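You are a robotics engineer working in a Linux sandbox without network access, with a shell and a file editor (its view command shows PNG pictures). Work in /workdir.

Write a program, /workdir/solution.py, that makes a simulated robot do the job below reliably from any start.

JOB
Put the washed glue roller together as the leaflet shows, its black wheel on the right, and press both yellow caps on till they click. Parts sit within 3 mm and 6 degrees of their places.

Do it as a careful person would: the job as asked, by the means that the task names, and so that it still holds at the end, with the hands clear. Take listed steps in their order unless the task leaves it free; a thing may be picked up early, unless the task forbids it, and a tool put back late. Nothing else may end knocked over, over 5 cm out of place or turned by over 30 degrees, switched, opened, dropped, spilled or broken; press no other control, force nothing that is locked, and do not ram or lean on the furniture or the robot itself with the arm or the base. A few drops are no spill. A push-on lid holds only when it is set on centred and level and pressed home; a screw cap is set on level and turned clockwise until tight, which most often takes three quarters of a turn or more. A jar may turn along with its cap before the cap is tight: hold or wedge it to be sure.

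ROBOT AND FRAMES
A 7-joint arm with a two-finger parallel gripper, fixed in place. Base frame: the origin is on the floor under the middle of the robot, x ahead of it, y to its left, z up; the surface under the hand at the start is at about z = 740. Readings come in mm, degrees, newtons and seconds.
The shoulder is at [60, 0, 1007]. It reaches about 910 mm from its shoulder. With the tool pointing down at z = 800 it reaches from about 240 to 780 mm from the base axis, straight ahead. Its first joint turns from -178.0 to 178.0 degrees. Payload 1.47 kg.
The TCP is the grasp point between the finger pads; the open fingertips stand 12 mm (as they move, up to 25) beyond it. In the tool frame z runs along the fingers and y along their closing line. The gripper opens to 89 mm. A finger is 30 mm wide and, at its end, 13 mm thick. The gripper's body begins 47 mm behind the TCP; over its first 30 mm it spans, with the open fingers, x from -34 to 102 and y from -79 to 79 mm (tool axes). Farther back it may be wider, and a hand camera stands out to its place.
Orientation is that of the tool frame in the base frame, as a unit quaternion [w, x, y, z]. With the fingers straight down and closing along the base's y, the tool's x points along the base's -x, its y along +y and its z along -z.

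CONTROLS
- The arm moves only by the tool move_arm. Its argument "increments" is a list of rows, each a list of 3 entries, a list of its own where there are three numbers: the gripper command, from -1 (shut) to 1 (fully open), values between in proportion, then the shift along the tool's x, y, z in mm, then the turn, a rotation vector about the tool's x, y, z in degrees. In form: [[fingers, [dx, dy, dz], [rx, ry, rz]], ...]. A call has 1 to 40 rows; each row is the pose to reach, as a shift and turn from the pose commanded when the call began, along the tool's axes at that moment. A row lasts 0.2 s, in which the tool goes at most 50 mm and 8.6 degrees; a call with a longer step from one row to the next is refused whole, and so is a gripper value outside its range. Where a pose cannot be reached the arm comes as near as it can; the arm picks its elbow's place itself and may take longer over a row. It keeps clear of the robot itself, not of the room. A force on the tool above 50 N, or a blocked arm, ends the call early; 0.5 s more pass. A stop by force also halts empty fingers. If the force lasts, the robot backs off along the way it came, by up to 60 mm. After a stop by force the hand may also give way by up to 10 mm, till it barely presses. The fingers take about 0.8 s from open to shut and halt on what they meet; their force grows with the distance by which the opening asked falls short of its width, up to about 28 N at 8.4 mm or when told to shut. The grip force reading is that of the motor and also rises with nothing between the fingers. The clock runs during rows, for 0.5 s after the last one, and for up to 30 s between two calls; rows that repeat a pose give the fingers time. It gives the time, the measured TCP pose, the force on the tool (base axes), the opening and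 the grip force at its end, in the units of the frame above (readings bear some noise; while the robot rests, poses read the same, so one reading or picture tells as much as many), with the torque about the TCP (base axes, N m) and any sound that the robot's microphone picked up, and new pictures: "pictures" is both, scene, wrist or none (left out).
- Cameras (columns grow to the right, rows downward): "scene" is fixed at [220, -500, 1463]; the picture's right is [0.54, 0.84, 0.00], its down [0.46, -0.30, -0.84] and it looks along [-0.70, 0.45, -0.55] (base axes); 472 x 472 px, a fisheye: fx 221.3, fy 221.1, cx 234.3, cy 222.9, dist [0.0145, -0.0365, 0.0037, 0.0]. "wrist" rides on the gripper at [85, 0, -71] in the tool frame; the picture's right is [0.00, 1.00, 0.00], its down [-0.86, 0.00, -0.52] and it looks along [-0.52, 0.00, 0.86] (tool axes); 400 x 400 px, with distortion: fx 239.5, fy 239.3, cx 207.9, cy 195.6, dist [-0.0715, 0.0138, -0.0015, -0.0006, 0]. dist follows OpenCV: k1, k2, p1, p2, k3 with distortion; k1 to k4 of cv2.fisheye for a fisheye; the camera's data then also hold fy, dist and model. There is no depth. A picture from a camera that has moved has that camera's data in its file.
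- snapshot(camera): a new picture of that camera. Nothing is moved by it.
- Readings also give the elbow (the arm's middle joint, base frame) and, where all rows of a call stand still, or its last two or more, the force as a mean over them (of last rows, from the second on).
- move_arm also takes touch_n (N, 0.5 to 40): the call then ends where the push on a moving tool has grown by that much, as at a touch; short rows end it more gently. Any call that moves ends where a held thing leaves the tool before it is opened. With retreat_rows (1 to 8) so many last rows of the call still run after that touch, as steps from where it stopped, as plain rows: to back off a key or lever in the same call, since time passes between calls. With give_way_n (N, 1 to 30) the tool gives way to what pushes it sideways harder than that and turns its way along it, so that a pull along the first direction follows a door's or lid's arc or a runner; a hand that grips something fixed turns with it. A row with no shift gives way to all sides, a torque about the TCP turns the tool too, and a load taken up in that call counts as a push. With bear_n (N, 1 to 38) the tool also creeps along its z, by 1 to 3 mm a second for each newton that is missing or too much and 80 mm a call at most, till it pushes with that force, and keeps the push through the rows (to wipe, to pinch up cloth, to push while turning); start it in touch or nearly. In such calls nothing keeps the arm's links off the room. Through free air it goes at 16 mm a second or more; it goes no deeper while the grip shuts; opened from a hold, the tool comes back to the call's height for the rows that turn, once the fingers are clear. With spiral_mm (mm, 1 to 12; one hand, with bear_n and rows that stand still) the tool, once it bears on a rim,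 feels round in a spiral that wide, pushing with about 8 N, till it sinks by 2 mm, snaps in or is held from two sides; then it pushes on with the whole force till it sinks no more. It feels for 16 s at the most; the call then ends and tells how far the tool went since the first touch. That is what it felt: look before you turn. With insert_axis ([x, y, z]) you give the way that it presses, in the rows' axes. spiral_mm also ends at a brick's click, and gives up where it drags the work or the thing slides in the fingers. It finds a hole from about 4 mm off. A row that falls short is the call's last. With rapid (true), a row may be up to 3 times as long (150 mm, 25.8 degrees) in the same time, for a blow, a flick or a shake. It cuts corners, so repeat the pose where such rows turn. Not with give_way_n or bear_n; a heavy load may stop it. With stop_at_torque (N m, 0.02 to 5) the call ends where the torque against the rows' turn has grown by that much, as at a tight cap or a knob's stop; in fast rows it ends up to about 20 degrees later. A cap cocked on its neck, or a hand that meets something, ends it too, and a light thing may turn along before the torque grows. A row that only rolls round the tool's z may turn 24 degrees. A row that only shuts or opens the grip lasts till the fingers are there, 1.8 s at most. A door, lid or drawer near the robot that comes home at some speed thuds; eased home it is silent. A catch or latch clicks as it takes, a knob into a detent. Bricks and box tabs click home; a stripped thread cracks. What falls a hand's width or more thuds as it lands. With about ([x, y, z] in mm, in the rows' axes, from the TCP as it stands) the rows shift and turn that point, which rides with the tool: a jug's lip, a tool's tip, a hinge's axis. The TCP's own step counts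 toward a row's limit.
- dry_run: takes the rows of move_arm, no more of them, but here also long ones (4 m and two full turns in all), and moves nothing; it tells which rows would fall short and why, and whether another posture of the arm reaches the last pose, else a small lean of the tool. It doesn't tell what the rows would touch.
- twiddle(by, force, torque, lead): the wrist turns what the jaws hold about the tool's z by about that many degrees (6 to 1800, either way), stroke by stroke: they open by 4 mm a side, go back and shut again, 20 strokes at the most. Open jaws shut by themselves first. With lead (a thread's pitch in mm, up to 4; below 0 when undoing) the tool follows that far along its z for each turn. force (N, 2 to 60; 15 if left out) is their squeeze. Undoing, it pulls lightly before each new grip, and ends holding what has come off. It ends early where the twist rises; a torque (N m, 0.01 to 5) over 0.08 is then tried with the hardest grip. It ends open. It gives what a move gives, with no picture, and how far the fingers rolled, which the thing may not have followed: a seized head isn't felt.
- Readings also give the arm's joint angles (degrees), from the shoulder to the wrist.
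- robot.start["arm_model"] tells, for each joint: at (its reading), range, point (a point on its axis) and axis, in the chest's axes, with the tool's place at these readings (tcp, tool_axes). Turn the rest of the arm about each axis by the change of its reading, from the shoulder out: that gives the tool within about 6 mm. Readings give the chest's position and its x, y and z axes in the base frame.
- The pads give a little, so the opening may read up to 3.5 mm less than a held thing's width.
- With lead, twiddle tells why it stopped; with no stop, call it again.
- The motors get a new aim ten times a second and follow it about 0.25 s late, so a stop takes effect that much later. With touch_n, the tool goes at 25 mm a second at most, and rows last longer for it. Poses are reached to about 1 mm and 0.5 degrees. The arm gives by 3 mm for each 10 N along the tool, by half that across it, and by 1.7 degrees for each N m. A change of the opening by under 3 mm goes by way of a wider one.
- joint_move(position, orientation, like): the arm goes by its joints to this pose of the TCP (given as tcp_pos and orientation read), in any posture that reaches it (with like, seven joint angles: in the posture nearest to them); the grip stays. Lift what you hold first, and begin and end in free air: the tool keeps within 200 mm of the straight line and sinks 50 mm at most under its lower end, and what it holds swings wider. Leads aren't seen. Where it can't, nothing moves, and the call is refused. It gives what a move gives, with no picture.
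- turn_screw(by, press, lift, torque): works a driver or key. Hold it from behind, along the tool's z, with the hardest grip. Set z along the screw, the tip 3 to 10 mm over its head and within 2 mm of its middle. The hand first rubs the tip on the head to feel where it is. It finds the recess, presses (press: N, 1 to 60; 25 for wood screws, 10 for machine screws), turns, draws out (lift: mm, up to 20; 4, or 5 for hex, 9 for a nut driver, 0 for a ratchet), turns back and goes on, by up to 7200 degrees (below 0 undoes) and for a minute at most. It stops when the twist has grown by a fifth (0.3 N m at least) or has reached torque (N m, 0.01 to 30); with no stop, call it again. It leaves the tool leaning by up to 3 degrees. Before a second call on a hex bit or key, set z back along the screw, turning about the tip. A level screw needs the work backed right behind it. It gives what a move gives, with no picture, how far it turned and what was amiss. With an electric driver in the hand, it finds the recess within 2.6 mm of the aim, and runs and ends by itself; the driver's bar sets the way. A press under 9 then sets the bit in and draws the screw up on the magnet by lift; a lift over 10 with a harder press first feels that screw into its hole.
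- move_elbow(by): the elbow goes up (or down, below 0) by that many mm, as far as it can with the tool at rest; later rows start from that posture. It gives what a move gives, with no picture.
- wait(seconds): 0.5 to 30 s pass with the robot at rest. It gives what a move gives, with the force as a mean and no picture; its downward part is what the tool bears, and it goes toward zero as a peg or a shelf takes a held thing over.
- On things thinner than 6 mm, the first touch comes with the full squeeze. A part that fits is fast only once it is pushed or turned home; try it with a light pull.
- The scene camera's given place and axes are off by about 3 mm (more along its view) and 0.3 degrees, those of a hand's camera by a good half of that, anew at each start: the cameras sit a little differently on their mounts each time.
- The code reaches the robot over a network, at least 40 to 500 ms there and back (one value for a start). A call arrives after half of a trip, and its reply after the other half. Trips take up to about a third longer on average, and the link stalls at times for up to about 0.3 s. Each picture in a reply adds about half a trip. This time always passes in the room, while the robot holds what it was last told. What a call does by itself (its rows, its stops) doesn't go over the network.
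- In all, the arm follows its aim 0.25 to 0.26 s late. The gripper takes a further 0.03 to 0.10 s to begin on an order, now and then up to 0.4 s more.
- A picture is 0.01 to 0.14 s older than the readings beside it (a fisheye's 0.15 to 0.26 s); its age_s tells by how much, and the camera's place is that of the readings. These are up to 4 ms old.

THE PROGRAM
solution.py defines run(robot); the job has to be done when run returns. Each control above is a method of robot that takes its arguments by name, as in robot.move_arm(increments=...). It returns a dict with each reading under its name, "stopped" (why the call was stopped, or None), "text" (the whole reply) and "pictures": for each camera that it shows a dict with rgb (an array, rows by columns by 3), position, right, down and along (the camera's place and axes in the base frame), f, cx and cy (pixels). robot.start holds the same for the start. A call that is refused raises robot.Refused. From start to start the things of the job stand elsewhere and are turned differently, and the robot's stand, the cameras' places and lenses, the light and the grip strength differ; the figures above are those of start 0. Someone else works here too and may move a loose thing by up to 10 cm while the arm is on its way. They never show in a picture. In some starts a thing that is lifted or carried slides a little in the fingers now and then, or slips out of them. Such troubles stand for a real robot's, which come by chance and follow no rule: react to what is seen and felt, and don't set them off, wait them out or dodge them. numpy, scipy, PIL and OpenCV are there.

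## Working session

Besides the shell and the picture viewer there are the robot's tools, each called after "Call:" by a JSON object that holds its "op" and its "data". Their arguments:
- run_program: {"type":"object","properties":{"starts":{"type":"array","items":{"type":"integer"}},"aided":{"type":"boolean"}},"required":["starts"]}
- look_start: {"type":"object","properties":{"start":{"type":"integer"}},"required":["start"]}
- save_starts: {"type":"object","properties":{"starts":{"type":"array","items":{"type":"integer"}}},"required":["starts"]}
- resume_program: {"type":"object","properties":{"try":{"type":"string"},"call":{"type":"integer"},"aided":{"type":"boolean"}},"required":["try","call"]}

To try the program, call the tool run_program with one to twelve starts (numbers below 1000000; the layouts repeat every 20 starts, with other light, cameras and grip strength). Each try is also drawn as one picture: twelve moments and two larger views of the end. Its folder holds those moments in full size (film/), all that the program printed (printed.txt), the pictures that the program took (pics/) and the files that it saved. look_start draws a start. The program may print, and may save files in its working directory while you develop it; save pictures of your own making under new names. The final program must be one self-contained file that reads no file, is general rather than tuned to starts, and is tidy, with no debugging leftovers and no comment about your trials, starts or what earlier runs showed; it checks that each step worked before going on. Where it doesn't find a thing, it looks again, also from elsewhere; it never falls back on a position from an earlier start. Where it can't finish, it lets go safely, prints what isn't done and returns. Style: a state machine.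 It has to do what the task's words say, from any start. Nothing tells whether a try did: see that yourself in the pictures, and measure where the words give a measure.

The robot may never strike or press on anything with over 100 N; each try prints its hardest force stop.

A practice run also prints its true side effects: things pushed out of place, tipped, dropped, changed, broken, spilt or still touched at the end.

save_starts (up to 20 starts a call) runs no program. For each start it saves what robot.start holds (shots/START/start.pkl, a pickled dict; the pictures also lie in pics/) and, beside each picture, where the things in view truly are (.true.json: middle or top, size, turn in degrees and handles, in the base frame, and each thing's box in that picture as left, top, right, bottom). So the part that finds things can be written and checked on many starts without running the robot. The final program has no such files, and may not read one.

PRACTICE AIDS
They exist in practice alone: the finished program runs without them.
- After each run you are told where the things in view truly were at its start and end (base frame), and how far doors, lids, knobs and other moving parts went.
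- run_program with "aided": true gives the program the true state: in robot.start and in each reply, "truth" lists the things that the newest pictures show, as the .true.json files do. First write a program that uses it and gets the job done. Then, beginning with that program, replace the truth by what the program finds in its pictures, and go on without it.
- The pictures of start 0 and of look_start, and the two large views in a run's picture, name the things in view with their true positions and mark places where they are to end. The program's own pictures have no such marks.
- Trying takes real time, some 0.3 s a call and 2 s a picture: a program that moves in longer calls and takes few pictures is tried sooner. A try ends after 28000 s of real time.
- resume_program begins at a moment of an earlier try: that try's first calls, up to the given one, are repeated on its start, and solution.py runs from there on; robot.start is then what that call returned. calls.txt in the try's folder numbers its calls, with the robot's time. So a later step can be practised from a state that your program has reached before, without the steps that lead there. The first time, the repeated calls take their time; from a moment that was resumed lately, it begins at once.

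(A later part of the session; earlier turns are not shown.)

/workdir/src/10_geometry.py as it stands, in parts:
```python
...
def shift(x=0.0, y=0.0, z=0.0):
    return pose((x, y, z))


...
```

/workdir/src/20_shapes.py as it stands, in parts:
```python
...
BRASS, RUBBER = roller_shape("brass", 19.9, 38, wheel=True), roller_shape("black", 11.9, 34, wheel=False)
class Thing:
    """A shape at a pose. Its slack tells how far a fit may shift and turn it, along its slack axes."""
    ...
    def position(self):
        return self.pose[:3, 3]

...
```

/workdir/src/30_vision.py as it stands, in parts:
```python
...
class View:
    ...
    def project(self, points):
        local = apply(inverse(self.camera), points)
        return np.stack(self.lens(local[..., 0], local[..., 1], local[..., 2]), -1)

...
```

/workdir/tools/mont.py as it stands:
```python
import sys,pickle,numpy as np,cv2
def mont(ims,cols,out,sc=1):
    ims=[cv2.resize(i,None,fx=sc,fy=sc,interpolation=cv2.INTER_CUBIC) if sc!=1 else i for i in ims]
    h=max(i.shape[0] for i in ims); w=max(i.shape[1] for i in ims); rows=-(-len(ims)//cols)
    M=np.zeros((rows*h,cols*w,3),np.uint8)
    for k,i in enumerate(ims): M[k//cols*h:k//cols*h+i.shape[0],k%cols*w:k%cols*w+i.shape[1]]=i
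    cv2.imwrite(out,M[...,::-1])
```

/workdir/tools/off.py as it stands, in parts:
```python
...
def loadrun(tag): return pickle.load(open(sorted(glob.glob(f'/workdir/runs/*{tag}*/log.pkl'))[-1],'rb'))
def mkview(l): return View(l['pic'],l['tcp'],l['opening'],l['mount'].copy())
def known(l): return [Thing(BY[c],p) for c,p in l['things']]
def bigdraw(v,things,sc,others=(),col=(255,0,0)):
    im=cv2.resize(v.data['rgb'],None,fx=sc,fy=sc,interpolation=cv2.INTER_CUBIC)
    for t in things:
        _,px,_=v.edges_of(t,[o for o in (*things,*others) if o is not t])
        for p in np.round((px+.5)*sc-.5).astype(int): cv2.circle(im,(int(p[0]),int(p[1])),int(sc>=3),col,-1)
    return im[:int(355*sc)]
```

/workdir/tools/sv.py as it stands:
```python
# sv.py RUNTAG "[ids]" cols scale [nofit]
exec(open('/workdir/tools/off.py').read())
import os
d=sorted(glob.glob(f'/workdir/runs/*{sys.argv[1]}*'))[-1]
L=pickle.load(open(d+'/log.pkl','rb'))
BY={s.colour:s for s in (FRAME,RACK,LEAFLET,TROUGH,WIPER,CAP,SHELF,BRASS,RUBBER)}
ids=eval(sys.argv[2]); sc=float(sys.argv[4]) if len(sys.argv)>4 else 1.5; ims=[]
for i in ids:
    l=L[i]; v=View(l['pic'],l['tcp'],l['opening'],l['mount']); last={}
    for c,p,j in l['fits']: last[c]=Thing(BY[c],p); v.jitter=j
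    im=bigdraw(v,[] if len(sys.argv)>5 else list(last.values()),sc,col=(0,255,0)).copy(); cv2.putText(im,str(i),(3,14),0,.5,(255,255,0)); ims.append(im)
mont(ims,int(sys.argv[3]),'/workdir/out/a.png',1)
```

View /workdir/out/a.png

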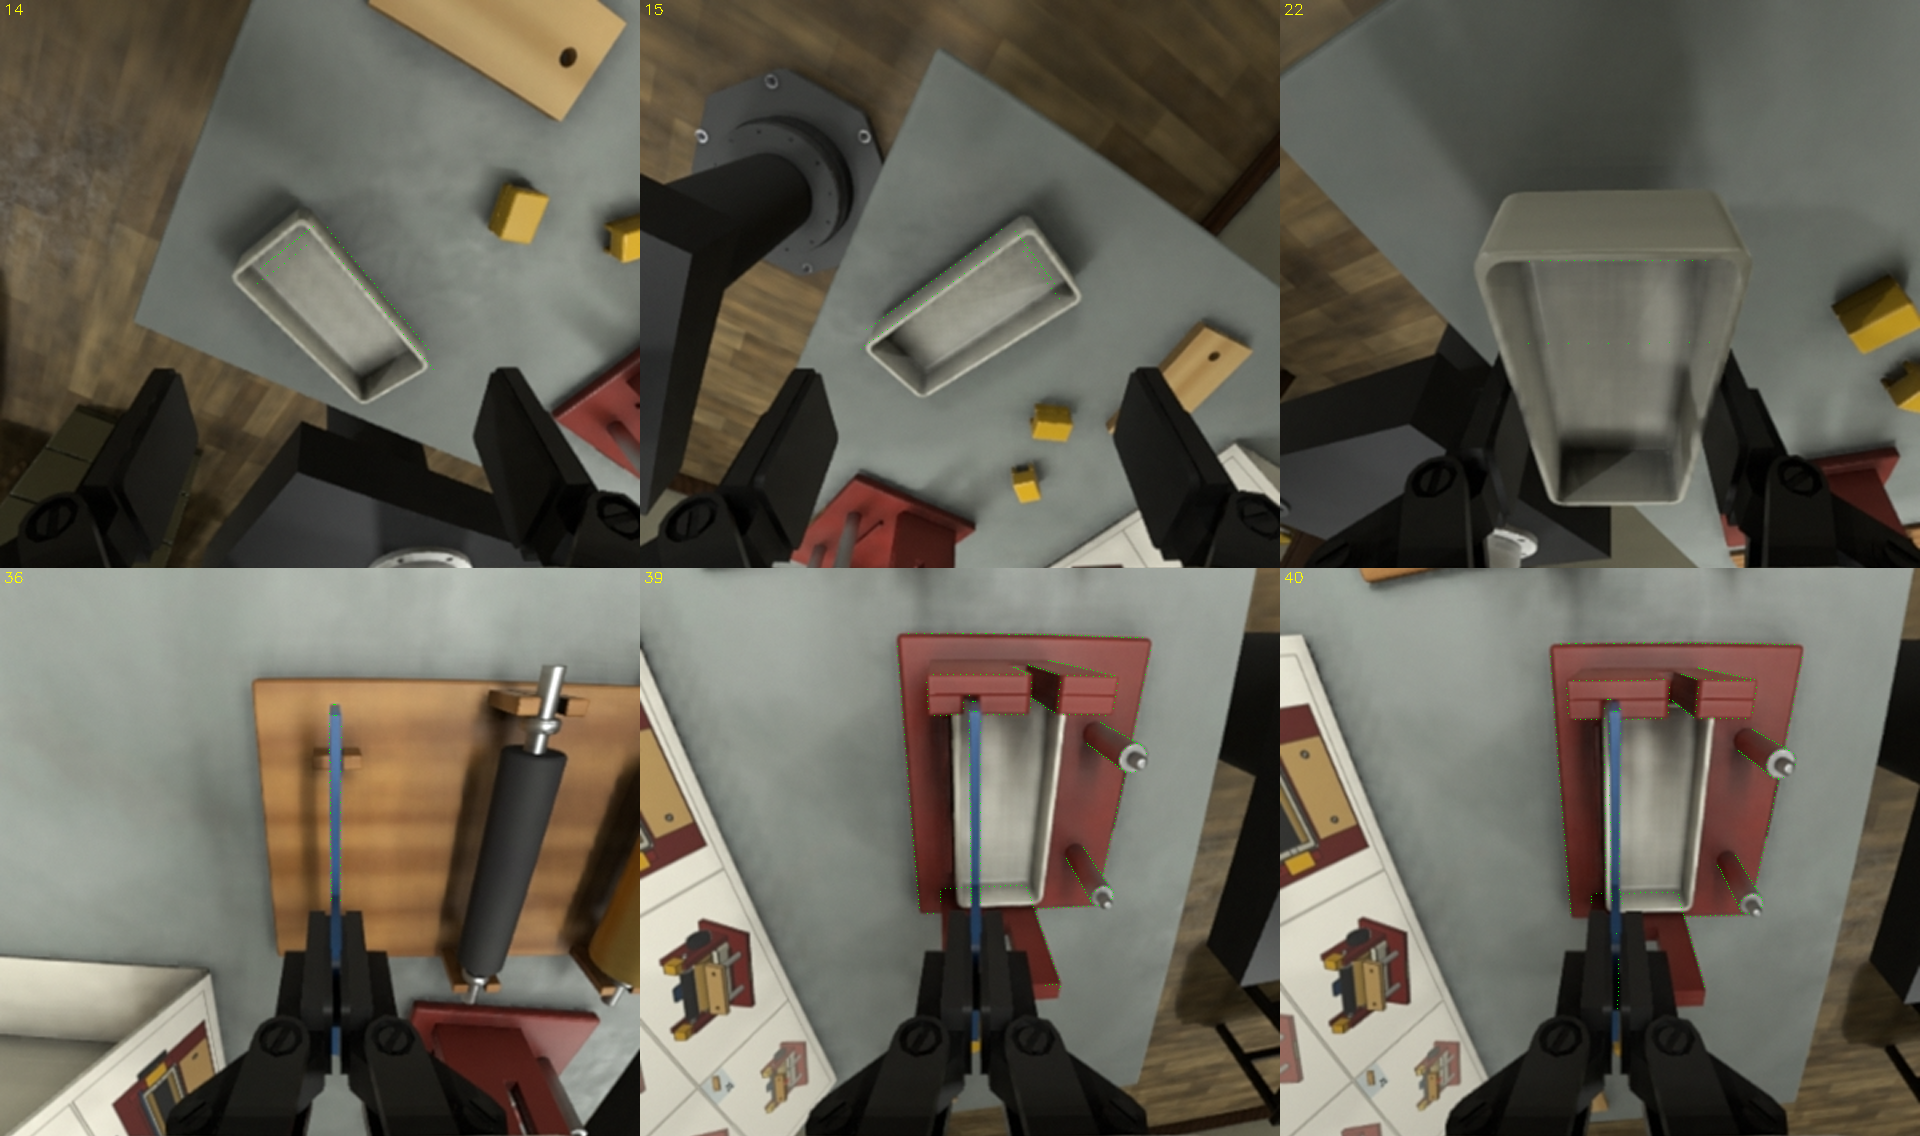

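```bash
cd /workdir && cat > tools/lg.sh <<'E'
#!/bin/bash
# lg.sh RUNTAG FROM_REGEX [nlines] [occurrence]
f=$(ls -d /workdir/runs/*$1* | tail -1)/log.txt
awk -v pat="$2" -v occ="${4:-1}" '$0~pat{c++} c>=occ{print}' $f | grep -v "look #" | grep -v "asked=\[0. 0. 0.\] went.*F=.*w=[0-9.]* *$" | sed -e 's/; the command.*//' -e 's/stopped in row [0-9]*: //' -e 's/it sank and bears.*/SANK/' -e "s/'//g" -e 's/  */ /g' -e 's/\[ /[/g' -e 's/ \]/]/g' | cut -c1-170 | head -${3:-40}
E
chmod +x tools/lg.sh; tools/lg.sh 015_start9 "== pick .wiper" 52; echo; tools/lg.sh 015_start4 "== pick" 42
```

```text
== pick [wiper] t=143.4 cpu=46
 fit blue [21] moved=[0.7 -0.7 0. -0. 0. -0.1] sup=0.96/160 cr=0.34 cl=0.55
 mv t=156.1 {touch_n: 5} asked=[0.7 0.4 -48.] went=[0.3 2.6 -48.5] F=[0.3, 0.0, 0.6] w=22.5 
 fit blue [22] moved=[0.3 -0.2 0. -0. -0. 0.1] sup=0.93/154 cr=0.49 cl=0.49
 mv t=158.4 {touch_n: 5} asked=[0.9 -1.2 -21.5] went=[0.7 -0.8 -21.6] F=[-0.3, 0.3, 0.6] w=22.5 
 mv t=162.7 {touch_n: 12} asked=[0. 0. 45.] went=[-0.4 -0.8 44.4] F=[-0.4, -0.3, 0.0] w=2.8 lift=4.4 
 fit blue [23] moved=[0. 0.1 -0.2 0.1 0.2 -0.2] sup=0.92/71 cr=0.27 cl=0.61
 HOLD [-0.1 0.1 -0.2 0.1 0.2 -0.2] cl=0.61
== carry [wiper] t=162.7 cpu=49
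 fit blue [24] moved=[1.2 -0.3 -0.1 -0. 0.6 0.1] sup=0.95/91 cr=0.71 cl=0.61
 fit red [24] moved=[-0.4 -0.5 0.6 0. -0.1 0.2] sup=0.86/389 cr=0.79 cl=0.47
 fit blue [25] moved=[0.3 -0. -0.1 -0.1 0.2 0.] sup=0.93/86 cr=0.73 cl=0.60
 fit red [25] moved=[-0.5 -0.2 0.7 0. -0. 0.1] sup=0.87/378 cr=0.83 cl=0.46
 fit blue [26] moved=[1.3 -0.3 -0.2 -0.1 0.4 0.] sup=0.92/91 cr=0.74 cl=0.60
 fit red [26] moved=[-0.9 -0.6 0.3 0. -0. 0.1] sup=0.88/374 cr=0.83 cl=0.46
 fit blue [27] moved=[1.3 -0.3 0. -0.1 -1. -0.] sup=0.92/91 cr=0.73 cl=0.59
 fit red [27] moved=[-0.6 -0.3 0.8 0. -0. 0.1] sup=0.85/373 cr=0.77 cl=0.45
 fit blue [28] moved=[1.2 -0.3 -0.2 0. -1.4 0.1] sup=0.98/91 cr=0.78 cl=0.60
 fit red [28] moved=[-0.1 -0.7 0.5 0. 0. -0.] sup=0.88/385 cr=0.83 cl=0.47
== insert [wiper] t=177.2 cpu=52
 mv t=179.2 {touch_n: 4} asked=[0. 0. -65.] went=[-0.2 0.7 -6.5] F=[-0.4, -1.2, 1.2] w=2.8 lift=56.5 TOUCH
 mv t=185.3 {bear_n: 8, spiral_mm: 2.5} asked=[0. 0. 0.] went=[6.9 -3. -28.] F=[-1.0, 0.1, 0.1] w=2.8 lift=28.9 SANK
!! Trouble(it did not go in)
== recover [wiper] t=185.3 cpu=52
 mv t=187.8 {touch_n: 12} asked=[-0. 0. 41.1] went=[0. 0.3 40.9] F=[0.8, 0.3, -0.3] w=3.0 lift=69.8 
== carry [wiper] t=187.8 cpu=52
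 fit blue [29] moved=[0.6 -0.1 -0.1 0.1 -1. 0.1] sup=0.96/83 cr=0.43 cl=0.58
 fit red [29] moved=[-0.8 -0.3 -0.4 0. -0. 0.1] sup=0.87/386 cr=0.80 cl=0.46
 fit blue [30] moved=[1. -0.3 -0.4 0.2 0.4 0.] sup=0.95/91 cr=0.56 cl=0.56
 fit red [30] moved=[-1.1 -0.7 0.5 -0. -0. 0.] sup=0.89/384 cr=0.84 cl=0.45
 fit blue [31] moved=[0.1 0.1 -0.3 0.1 0.7 0.] sup=0.97/73 cr=0.53 cl=0.61
 fit red [31] moved=[-0.1 0.3 0.5 0. -0. 0.] sup=0.87/379 cr=0.80 cl=0.47
 fit blue [32] moved=[1.2 -0.3 0. 0.1 0.9 0.2] sup=0.99/91 cr=0.45 cl=0.58
 fit red [32] moved=[-0.5 0. 0.9 0. -0. -0.1] sup=0.86/369 cr=0.82 cl=0.45
 fit blue [33] moved=[-0.2 0.2 0.2 -0. -2. 0.1] sup=0.99/69 cr=0.45 cl=0.59
 fit red [33] moved=[0.1 -0.3 0.4 -0. -0. 0.1] sup=0.86/375 cr=0.79 cl=0.45
 fit blue [34] moved=[0.8 -0.2 -0.4 0.2 -1.3 0.1] sup=0.96/87 cr=0.49 cl=0.57
 fit red [34] moved=[-0.7 -0.2 0.1 0. -0. 0.1] sup=0.85/383 cr=0.81 cl=0.48
== insert [wiper] t=201.1 cpu=55
 mv t=203.8 {touch_n: 4} asked=[0. 0. -64.1] went=[0.1 0.1 -24.7] F=[0.7, -0.5, 1.0] w=3.0 lift=37.4 TOUCH
 mv t=208.4 {bear_n: 8, spiral_mm: 2.5} asked=[0. 0. 0.] went=[2.8 0.7 -19.5] F=[0.6, 0.3, 0.5] w=3.0 lift=18.3 SANK
!! Trouble(it did not go in)
== recover [wiper] t=208.4 cpu=55
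 mv t=211.3 {touch_n: 12} asked=[0. -0. 51.7] went=[-0.5 0.6 51.] F=[-0.5, 0.3, -0.4] w=3.0 lift=69.3 
== carry [wiper] t=211.3 cpu=55
 fit blue [35] moved=[1.7 -0.6 -0.4 0.2 0.2 0.2] sup=0.92/91 cr=0.30 cl=0.53
 HOLD [-5.8 -0. -0.6 0.1 10. 0.1] cl=0.64
 fit red [35] moved=[0.1 -0.1 -0.2 0. -0.1 0.1] sup=0.85/393 cr=0.76 cl=0.45
 fit blue [36] moved=[-0.2 0.2 -0. -0.1 0.2 -0.2] sup=1.00/63 cr=0.58 cl=0.65
 fit red [36] moved=[-0.5 -0.7 0.6 -0. -0. 0.1] sup=0.79/292 cr=0.74 cl=0.43
 fit blue [37] moved=[-0.2 0.2 0.2 -0.2 0.1 -0.1] sup=0.97/63 cr=0.54 cl=0.59
 fit red [37] moved=[-1.2 -1. 0.6 -0. -0. 0.1] sup=0.77/293 cr=0.72 cl=0.44

== pick [trough] t=69.1 cpu=26
 fit grey [12] moved=[-0.8 -1.2 0.3 0. -0. 0.] sup=0.82/232 cr=0.72 cl=0.56
 mv t=83.8 {touch_n: 5} asked=[8.5 -1.3 -47.] went=[8.4 1.1 -46.2] F=[-0.2, 0.4, 0.5] w=75.9 
 fit grey [13] moved=[0.4 0.4 -0.2 0. 0. -0.3] sup=0.79/232 cr=0.70 cl=0.42
 mv t=86.3 {touch_n: 5} asked=[5.4 -2.5 -22.6] went=[6. -1.8 -21.7] F=[0.2, -0.2, 0.1] w=75.9 
 mv t=90.7 {touch_n: 12} asked=[-0. 0. 45.] went=[-0.7 -1.2 42.7] F=[0.3, -0.5, -0.2] w=56.2 lift=31.3 
 fit grey [14] moved=[0.2 0.1 0.6 -0. -0.2 0.1] sup=0.62/164 cr=0.48 cl=0.39
 HOLD [-0.1 -0.2 0.6 -0. -0.2 0.1] cl=0.39
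== carry [trough] t=90.7 cpu=30
 fit grey [15] moved=[-0.3 0.3 0.6 -0.1 -1.6 0.4] sup=0.67/164 cr=0.59 cl=0.44
 fit red [15] moved=[-1.8 -0.3 0.1 -0. 0. 1.1] sup=0.73/187 cr=0.48 cl=0.50
 fit grey [16] moved=[-0.2 0.3 0.6 -0.1 -1.6 0.4] sup=0.69/164 cr=0.61 cl=0.45
 fit red [16] moved=[0.4 -1.8 0.5 0. 0. -0.] sup=0.57/212 cr=0.23 cl=0.37
 fit grey [17] moved=[-0.3 0.3 0.6 -0.1 -1.5 0.4] sup=0.68/164 cr=0.60 cl=0.45
 fit red [17] moved=[0.3 -2. -0.1 0. -0. 0.1] sup=0.70/204 cr=0.25 cl=0.48
 fit grey [18] moved=[-0.3 0.3 0.6 -0.1 -1.6 0.4] sup=0.69/164 cr=0.60 cl=0.45
 fit red [18] moved=[0.6 -1.6 -0.1 0. 0.1 0.] sup=0.73/204 cr=0.26 cl=0.47
 fit grey [19] moved=[-0.3 0.3 0.6 -0.1 -1.5 0.4] sup=0.67/164 cr=0.59 cl=0.45
 fit red [19] moved=[0. -1.2 0.1 0. -0. 0.3] sup=0.64/197 cr=0.22 cl=0.40
 fit grey [20] moved=[-0.2 0.3 0.7 -0.1 -1.7 0.4] sup=0.66/164 cr=0.58 cl=0.45
 fit red [20] moved=[-0.7 -0.2 0.3 0. -0. 0.5] sup=0.51/161 cr=0.28 cl=0.35
!! Trouble(the frame is not where it was)
== recover [trough] t=109.0 cpu=33
 mv t=111.0 {touch_n: 12} asked=[0. -0. 10.] went=[1. 2.2 10.2] F=[0.4, 0.9, -0.7] w=56.2 lift=107.3 
== carry [trough] t=111.0 cpu=33
 fit grey [21] moved=[-0.2 0.3 0.6 -0.1 -1.6 0.4] sup=0.64/164 cr=0.57 cl=0.43
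 fit red [21] moved=[-1.1 -0.5 0.3 -0. 0. 0.8] sup=0.70/185 cr=0.35 cl=0.49
 fit grey [22] moved=[-0.2 0.3 0.7 -0.1 -1.7 0.3] sup=0.68/164 cr=0.60 cl=0.45
 fit red [22] moved=[-0. -1. 0.3 0. -0. -0.1] sup=0.81/213 cr=0.42 cl=0.53
 fit grey [23] moved=[-0.3 0.3 0.6 -0.1 -1.5 0.4] sup=0.67/164 cr=0.58 cl=0.45
 fit red [23] moved=[-1.1 0.1 -0.1 0. -0. 0.5] sup=0.41/199 cr=0.14 cl=0.27
!! Trouble(the frame is not where it was)
== recover [trough] t=117.0 cpu=35
 mv t=119.0 {touch_n: 12} asked=[0. 0. 10.] went=[0.8 0.4 11.2] F=[-0.5, -0.3, -1.2] w=56.2 lift=108.5 
== carry [trough] t=119.0 cpu=35
 fit grey [24] moved=[-0.2 0.3 0.7 -0.1 -1.7 0.3] sup=0.66/164 cr=0.58 cl=0.44
 fit red [24] moved=[-0.1 -1.4 0.2 0. -0. 0.3] sup=0.82/176 cr=0.68 cl=0.52
 fit grey [25] moved=[-0.2 0.3 0.6 -0.1 -1.6 0.3] sup=0.66/164 cr=0.58 cl=0.44
 fit red [25] moved=[0.2 -1.1 0.6 0. 0. 0.1] sup=0.76/206 cr=0.27 cl=0.50
 fit grey [26] moved=[-0.3 0.3 0.5 -0.1 -1.5 0.4] sup=0.67/164 cr=0.59 cl=0.44
 fit red [26] moved=[-0.5 -0.5 0.5 -0. 0. 0.3] sup=0.55/144 cr=0.44 cl=0.37
 fit grey [27] moved=[-0.2 0.3 0.7 -0.1 -1.7 0.3] sup=0.64/164 cr=0.56 cl=0.44
```

```bash
cd /workdir && python3 tools/sv.py 015_start4 "[14,16,20,23]" 2 2.4
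```

```text
(no output)
```

View /workdir/out/a.png

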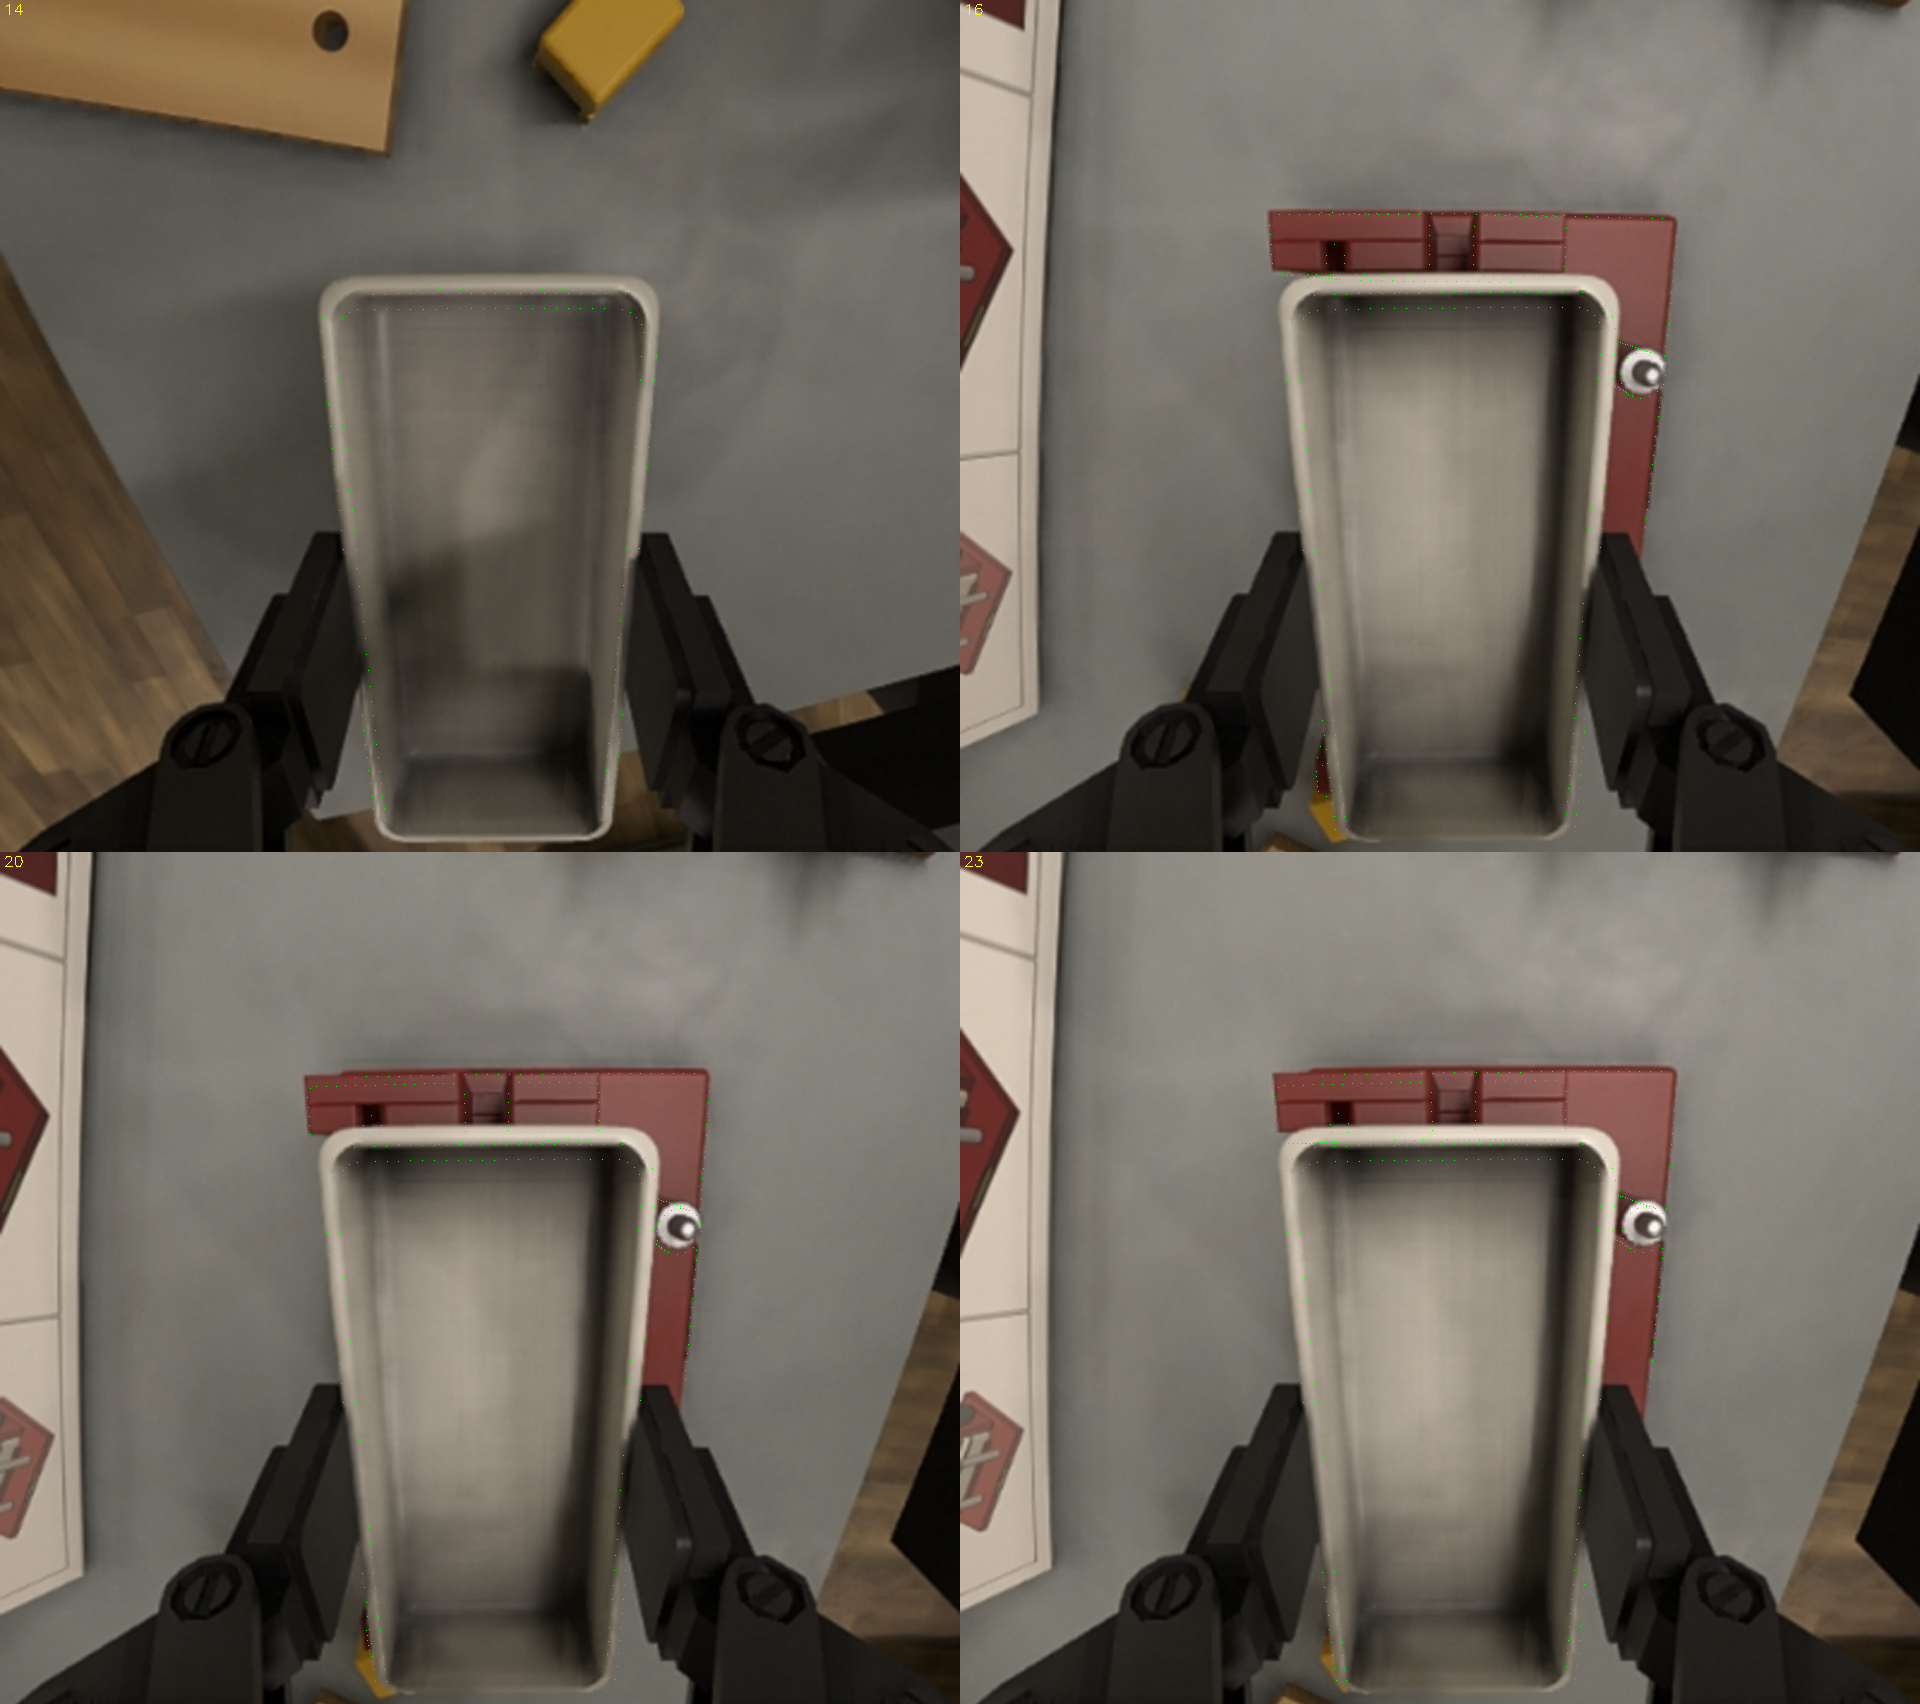

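```bash
cd /workdir && export OMP_NUM_THREADS=1 OPENBLAS_NUM_THREADS=1 && cat > tools/t10.py <<'E'
exec(open('/workdir/tools/off.py').read())
L=loadrun('015_start5'); ims=[]
for i in (53,54):
    v=mkview(L[i]); K=known(L[i]); F=[p for c,p,j in L[i]['fits'] if c=='red'][-1]; v.jitter=L[i]['fits'][-1][2]
    b=Thing(BRASS,F@shift(z=56)); c=v.project(b.position[None])[0]
    im=bigdraw(v,[b],4,K,col=(0,255,0)); x,y=np.clip((c*4-(480,450)).astype(int),0,(1600-960,1420-900)); ims.append(im[y:y+900,x:x+960])
for i in (48,51):
    v=mkview(L[i]); K=[k for k in known(L[i]) if k.shape is not BRASS]; b=Thing(BRASS,[p for c,p,j in L[i]['fits'] if c=='brass'][-1]); c=v.project(b.position[None])[0]
    im=bigdraw(v,[b],3,K,col=(0,255,0)); ims.append(im[100:1000,120:1080])
mont(ims,2,'out/a.png',1)
E
python3 tools/t10.py
```

```text
(no output)
```

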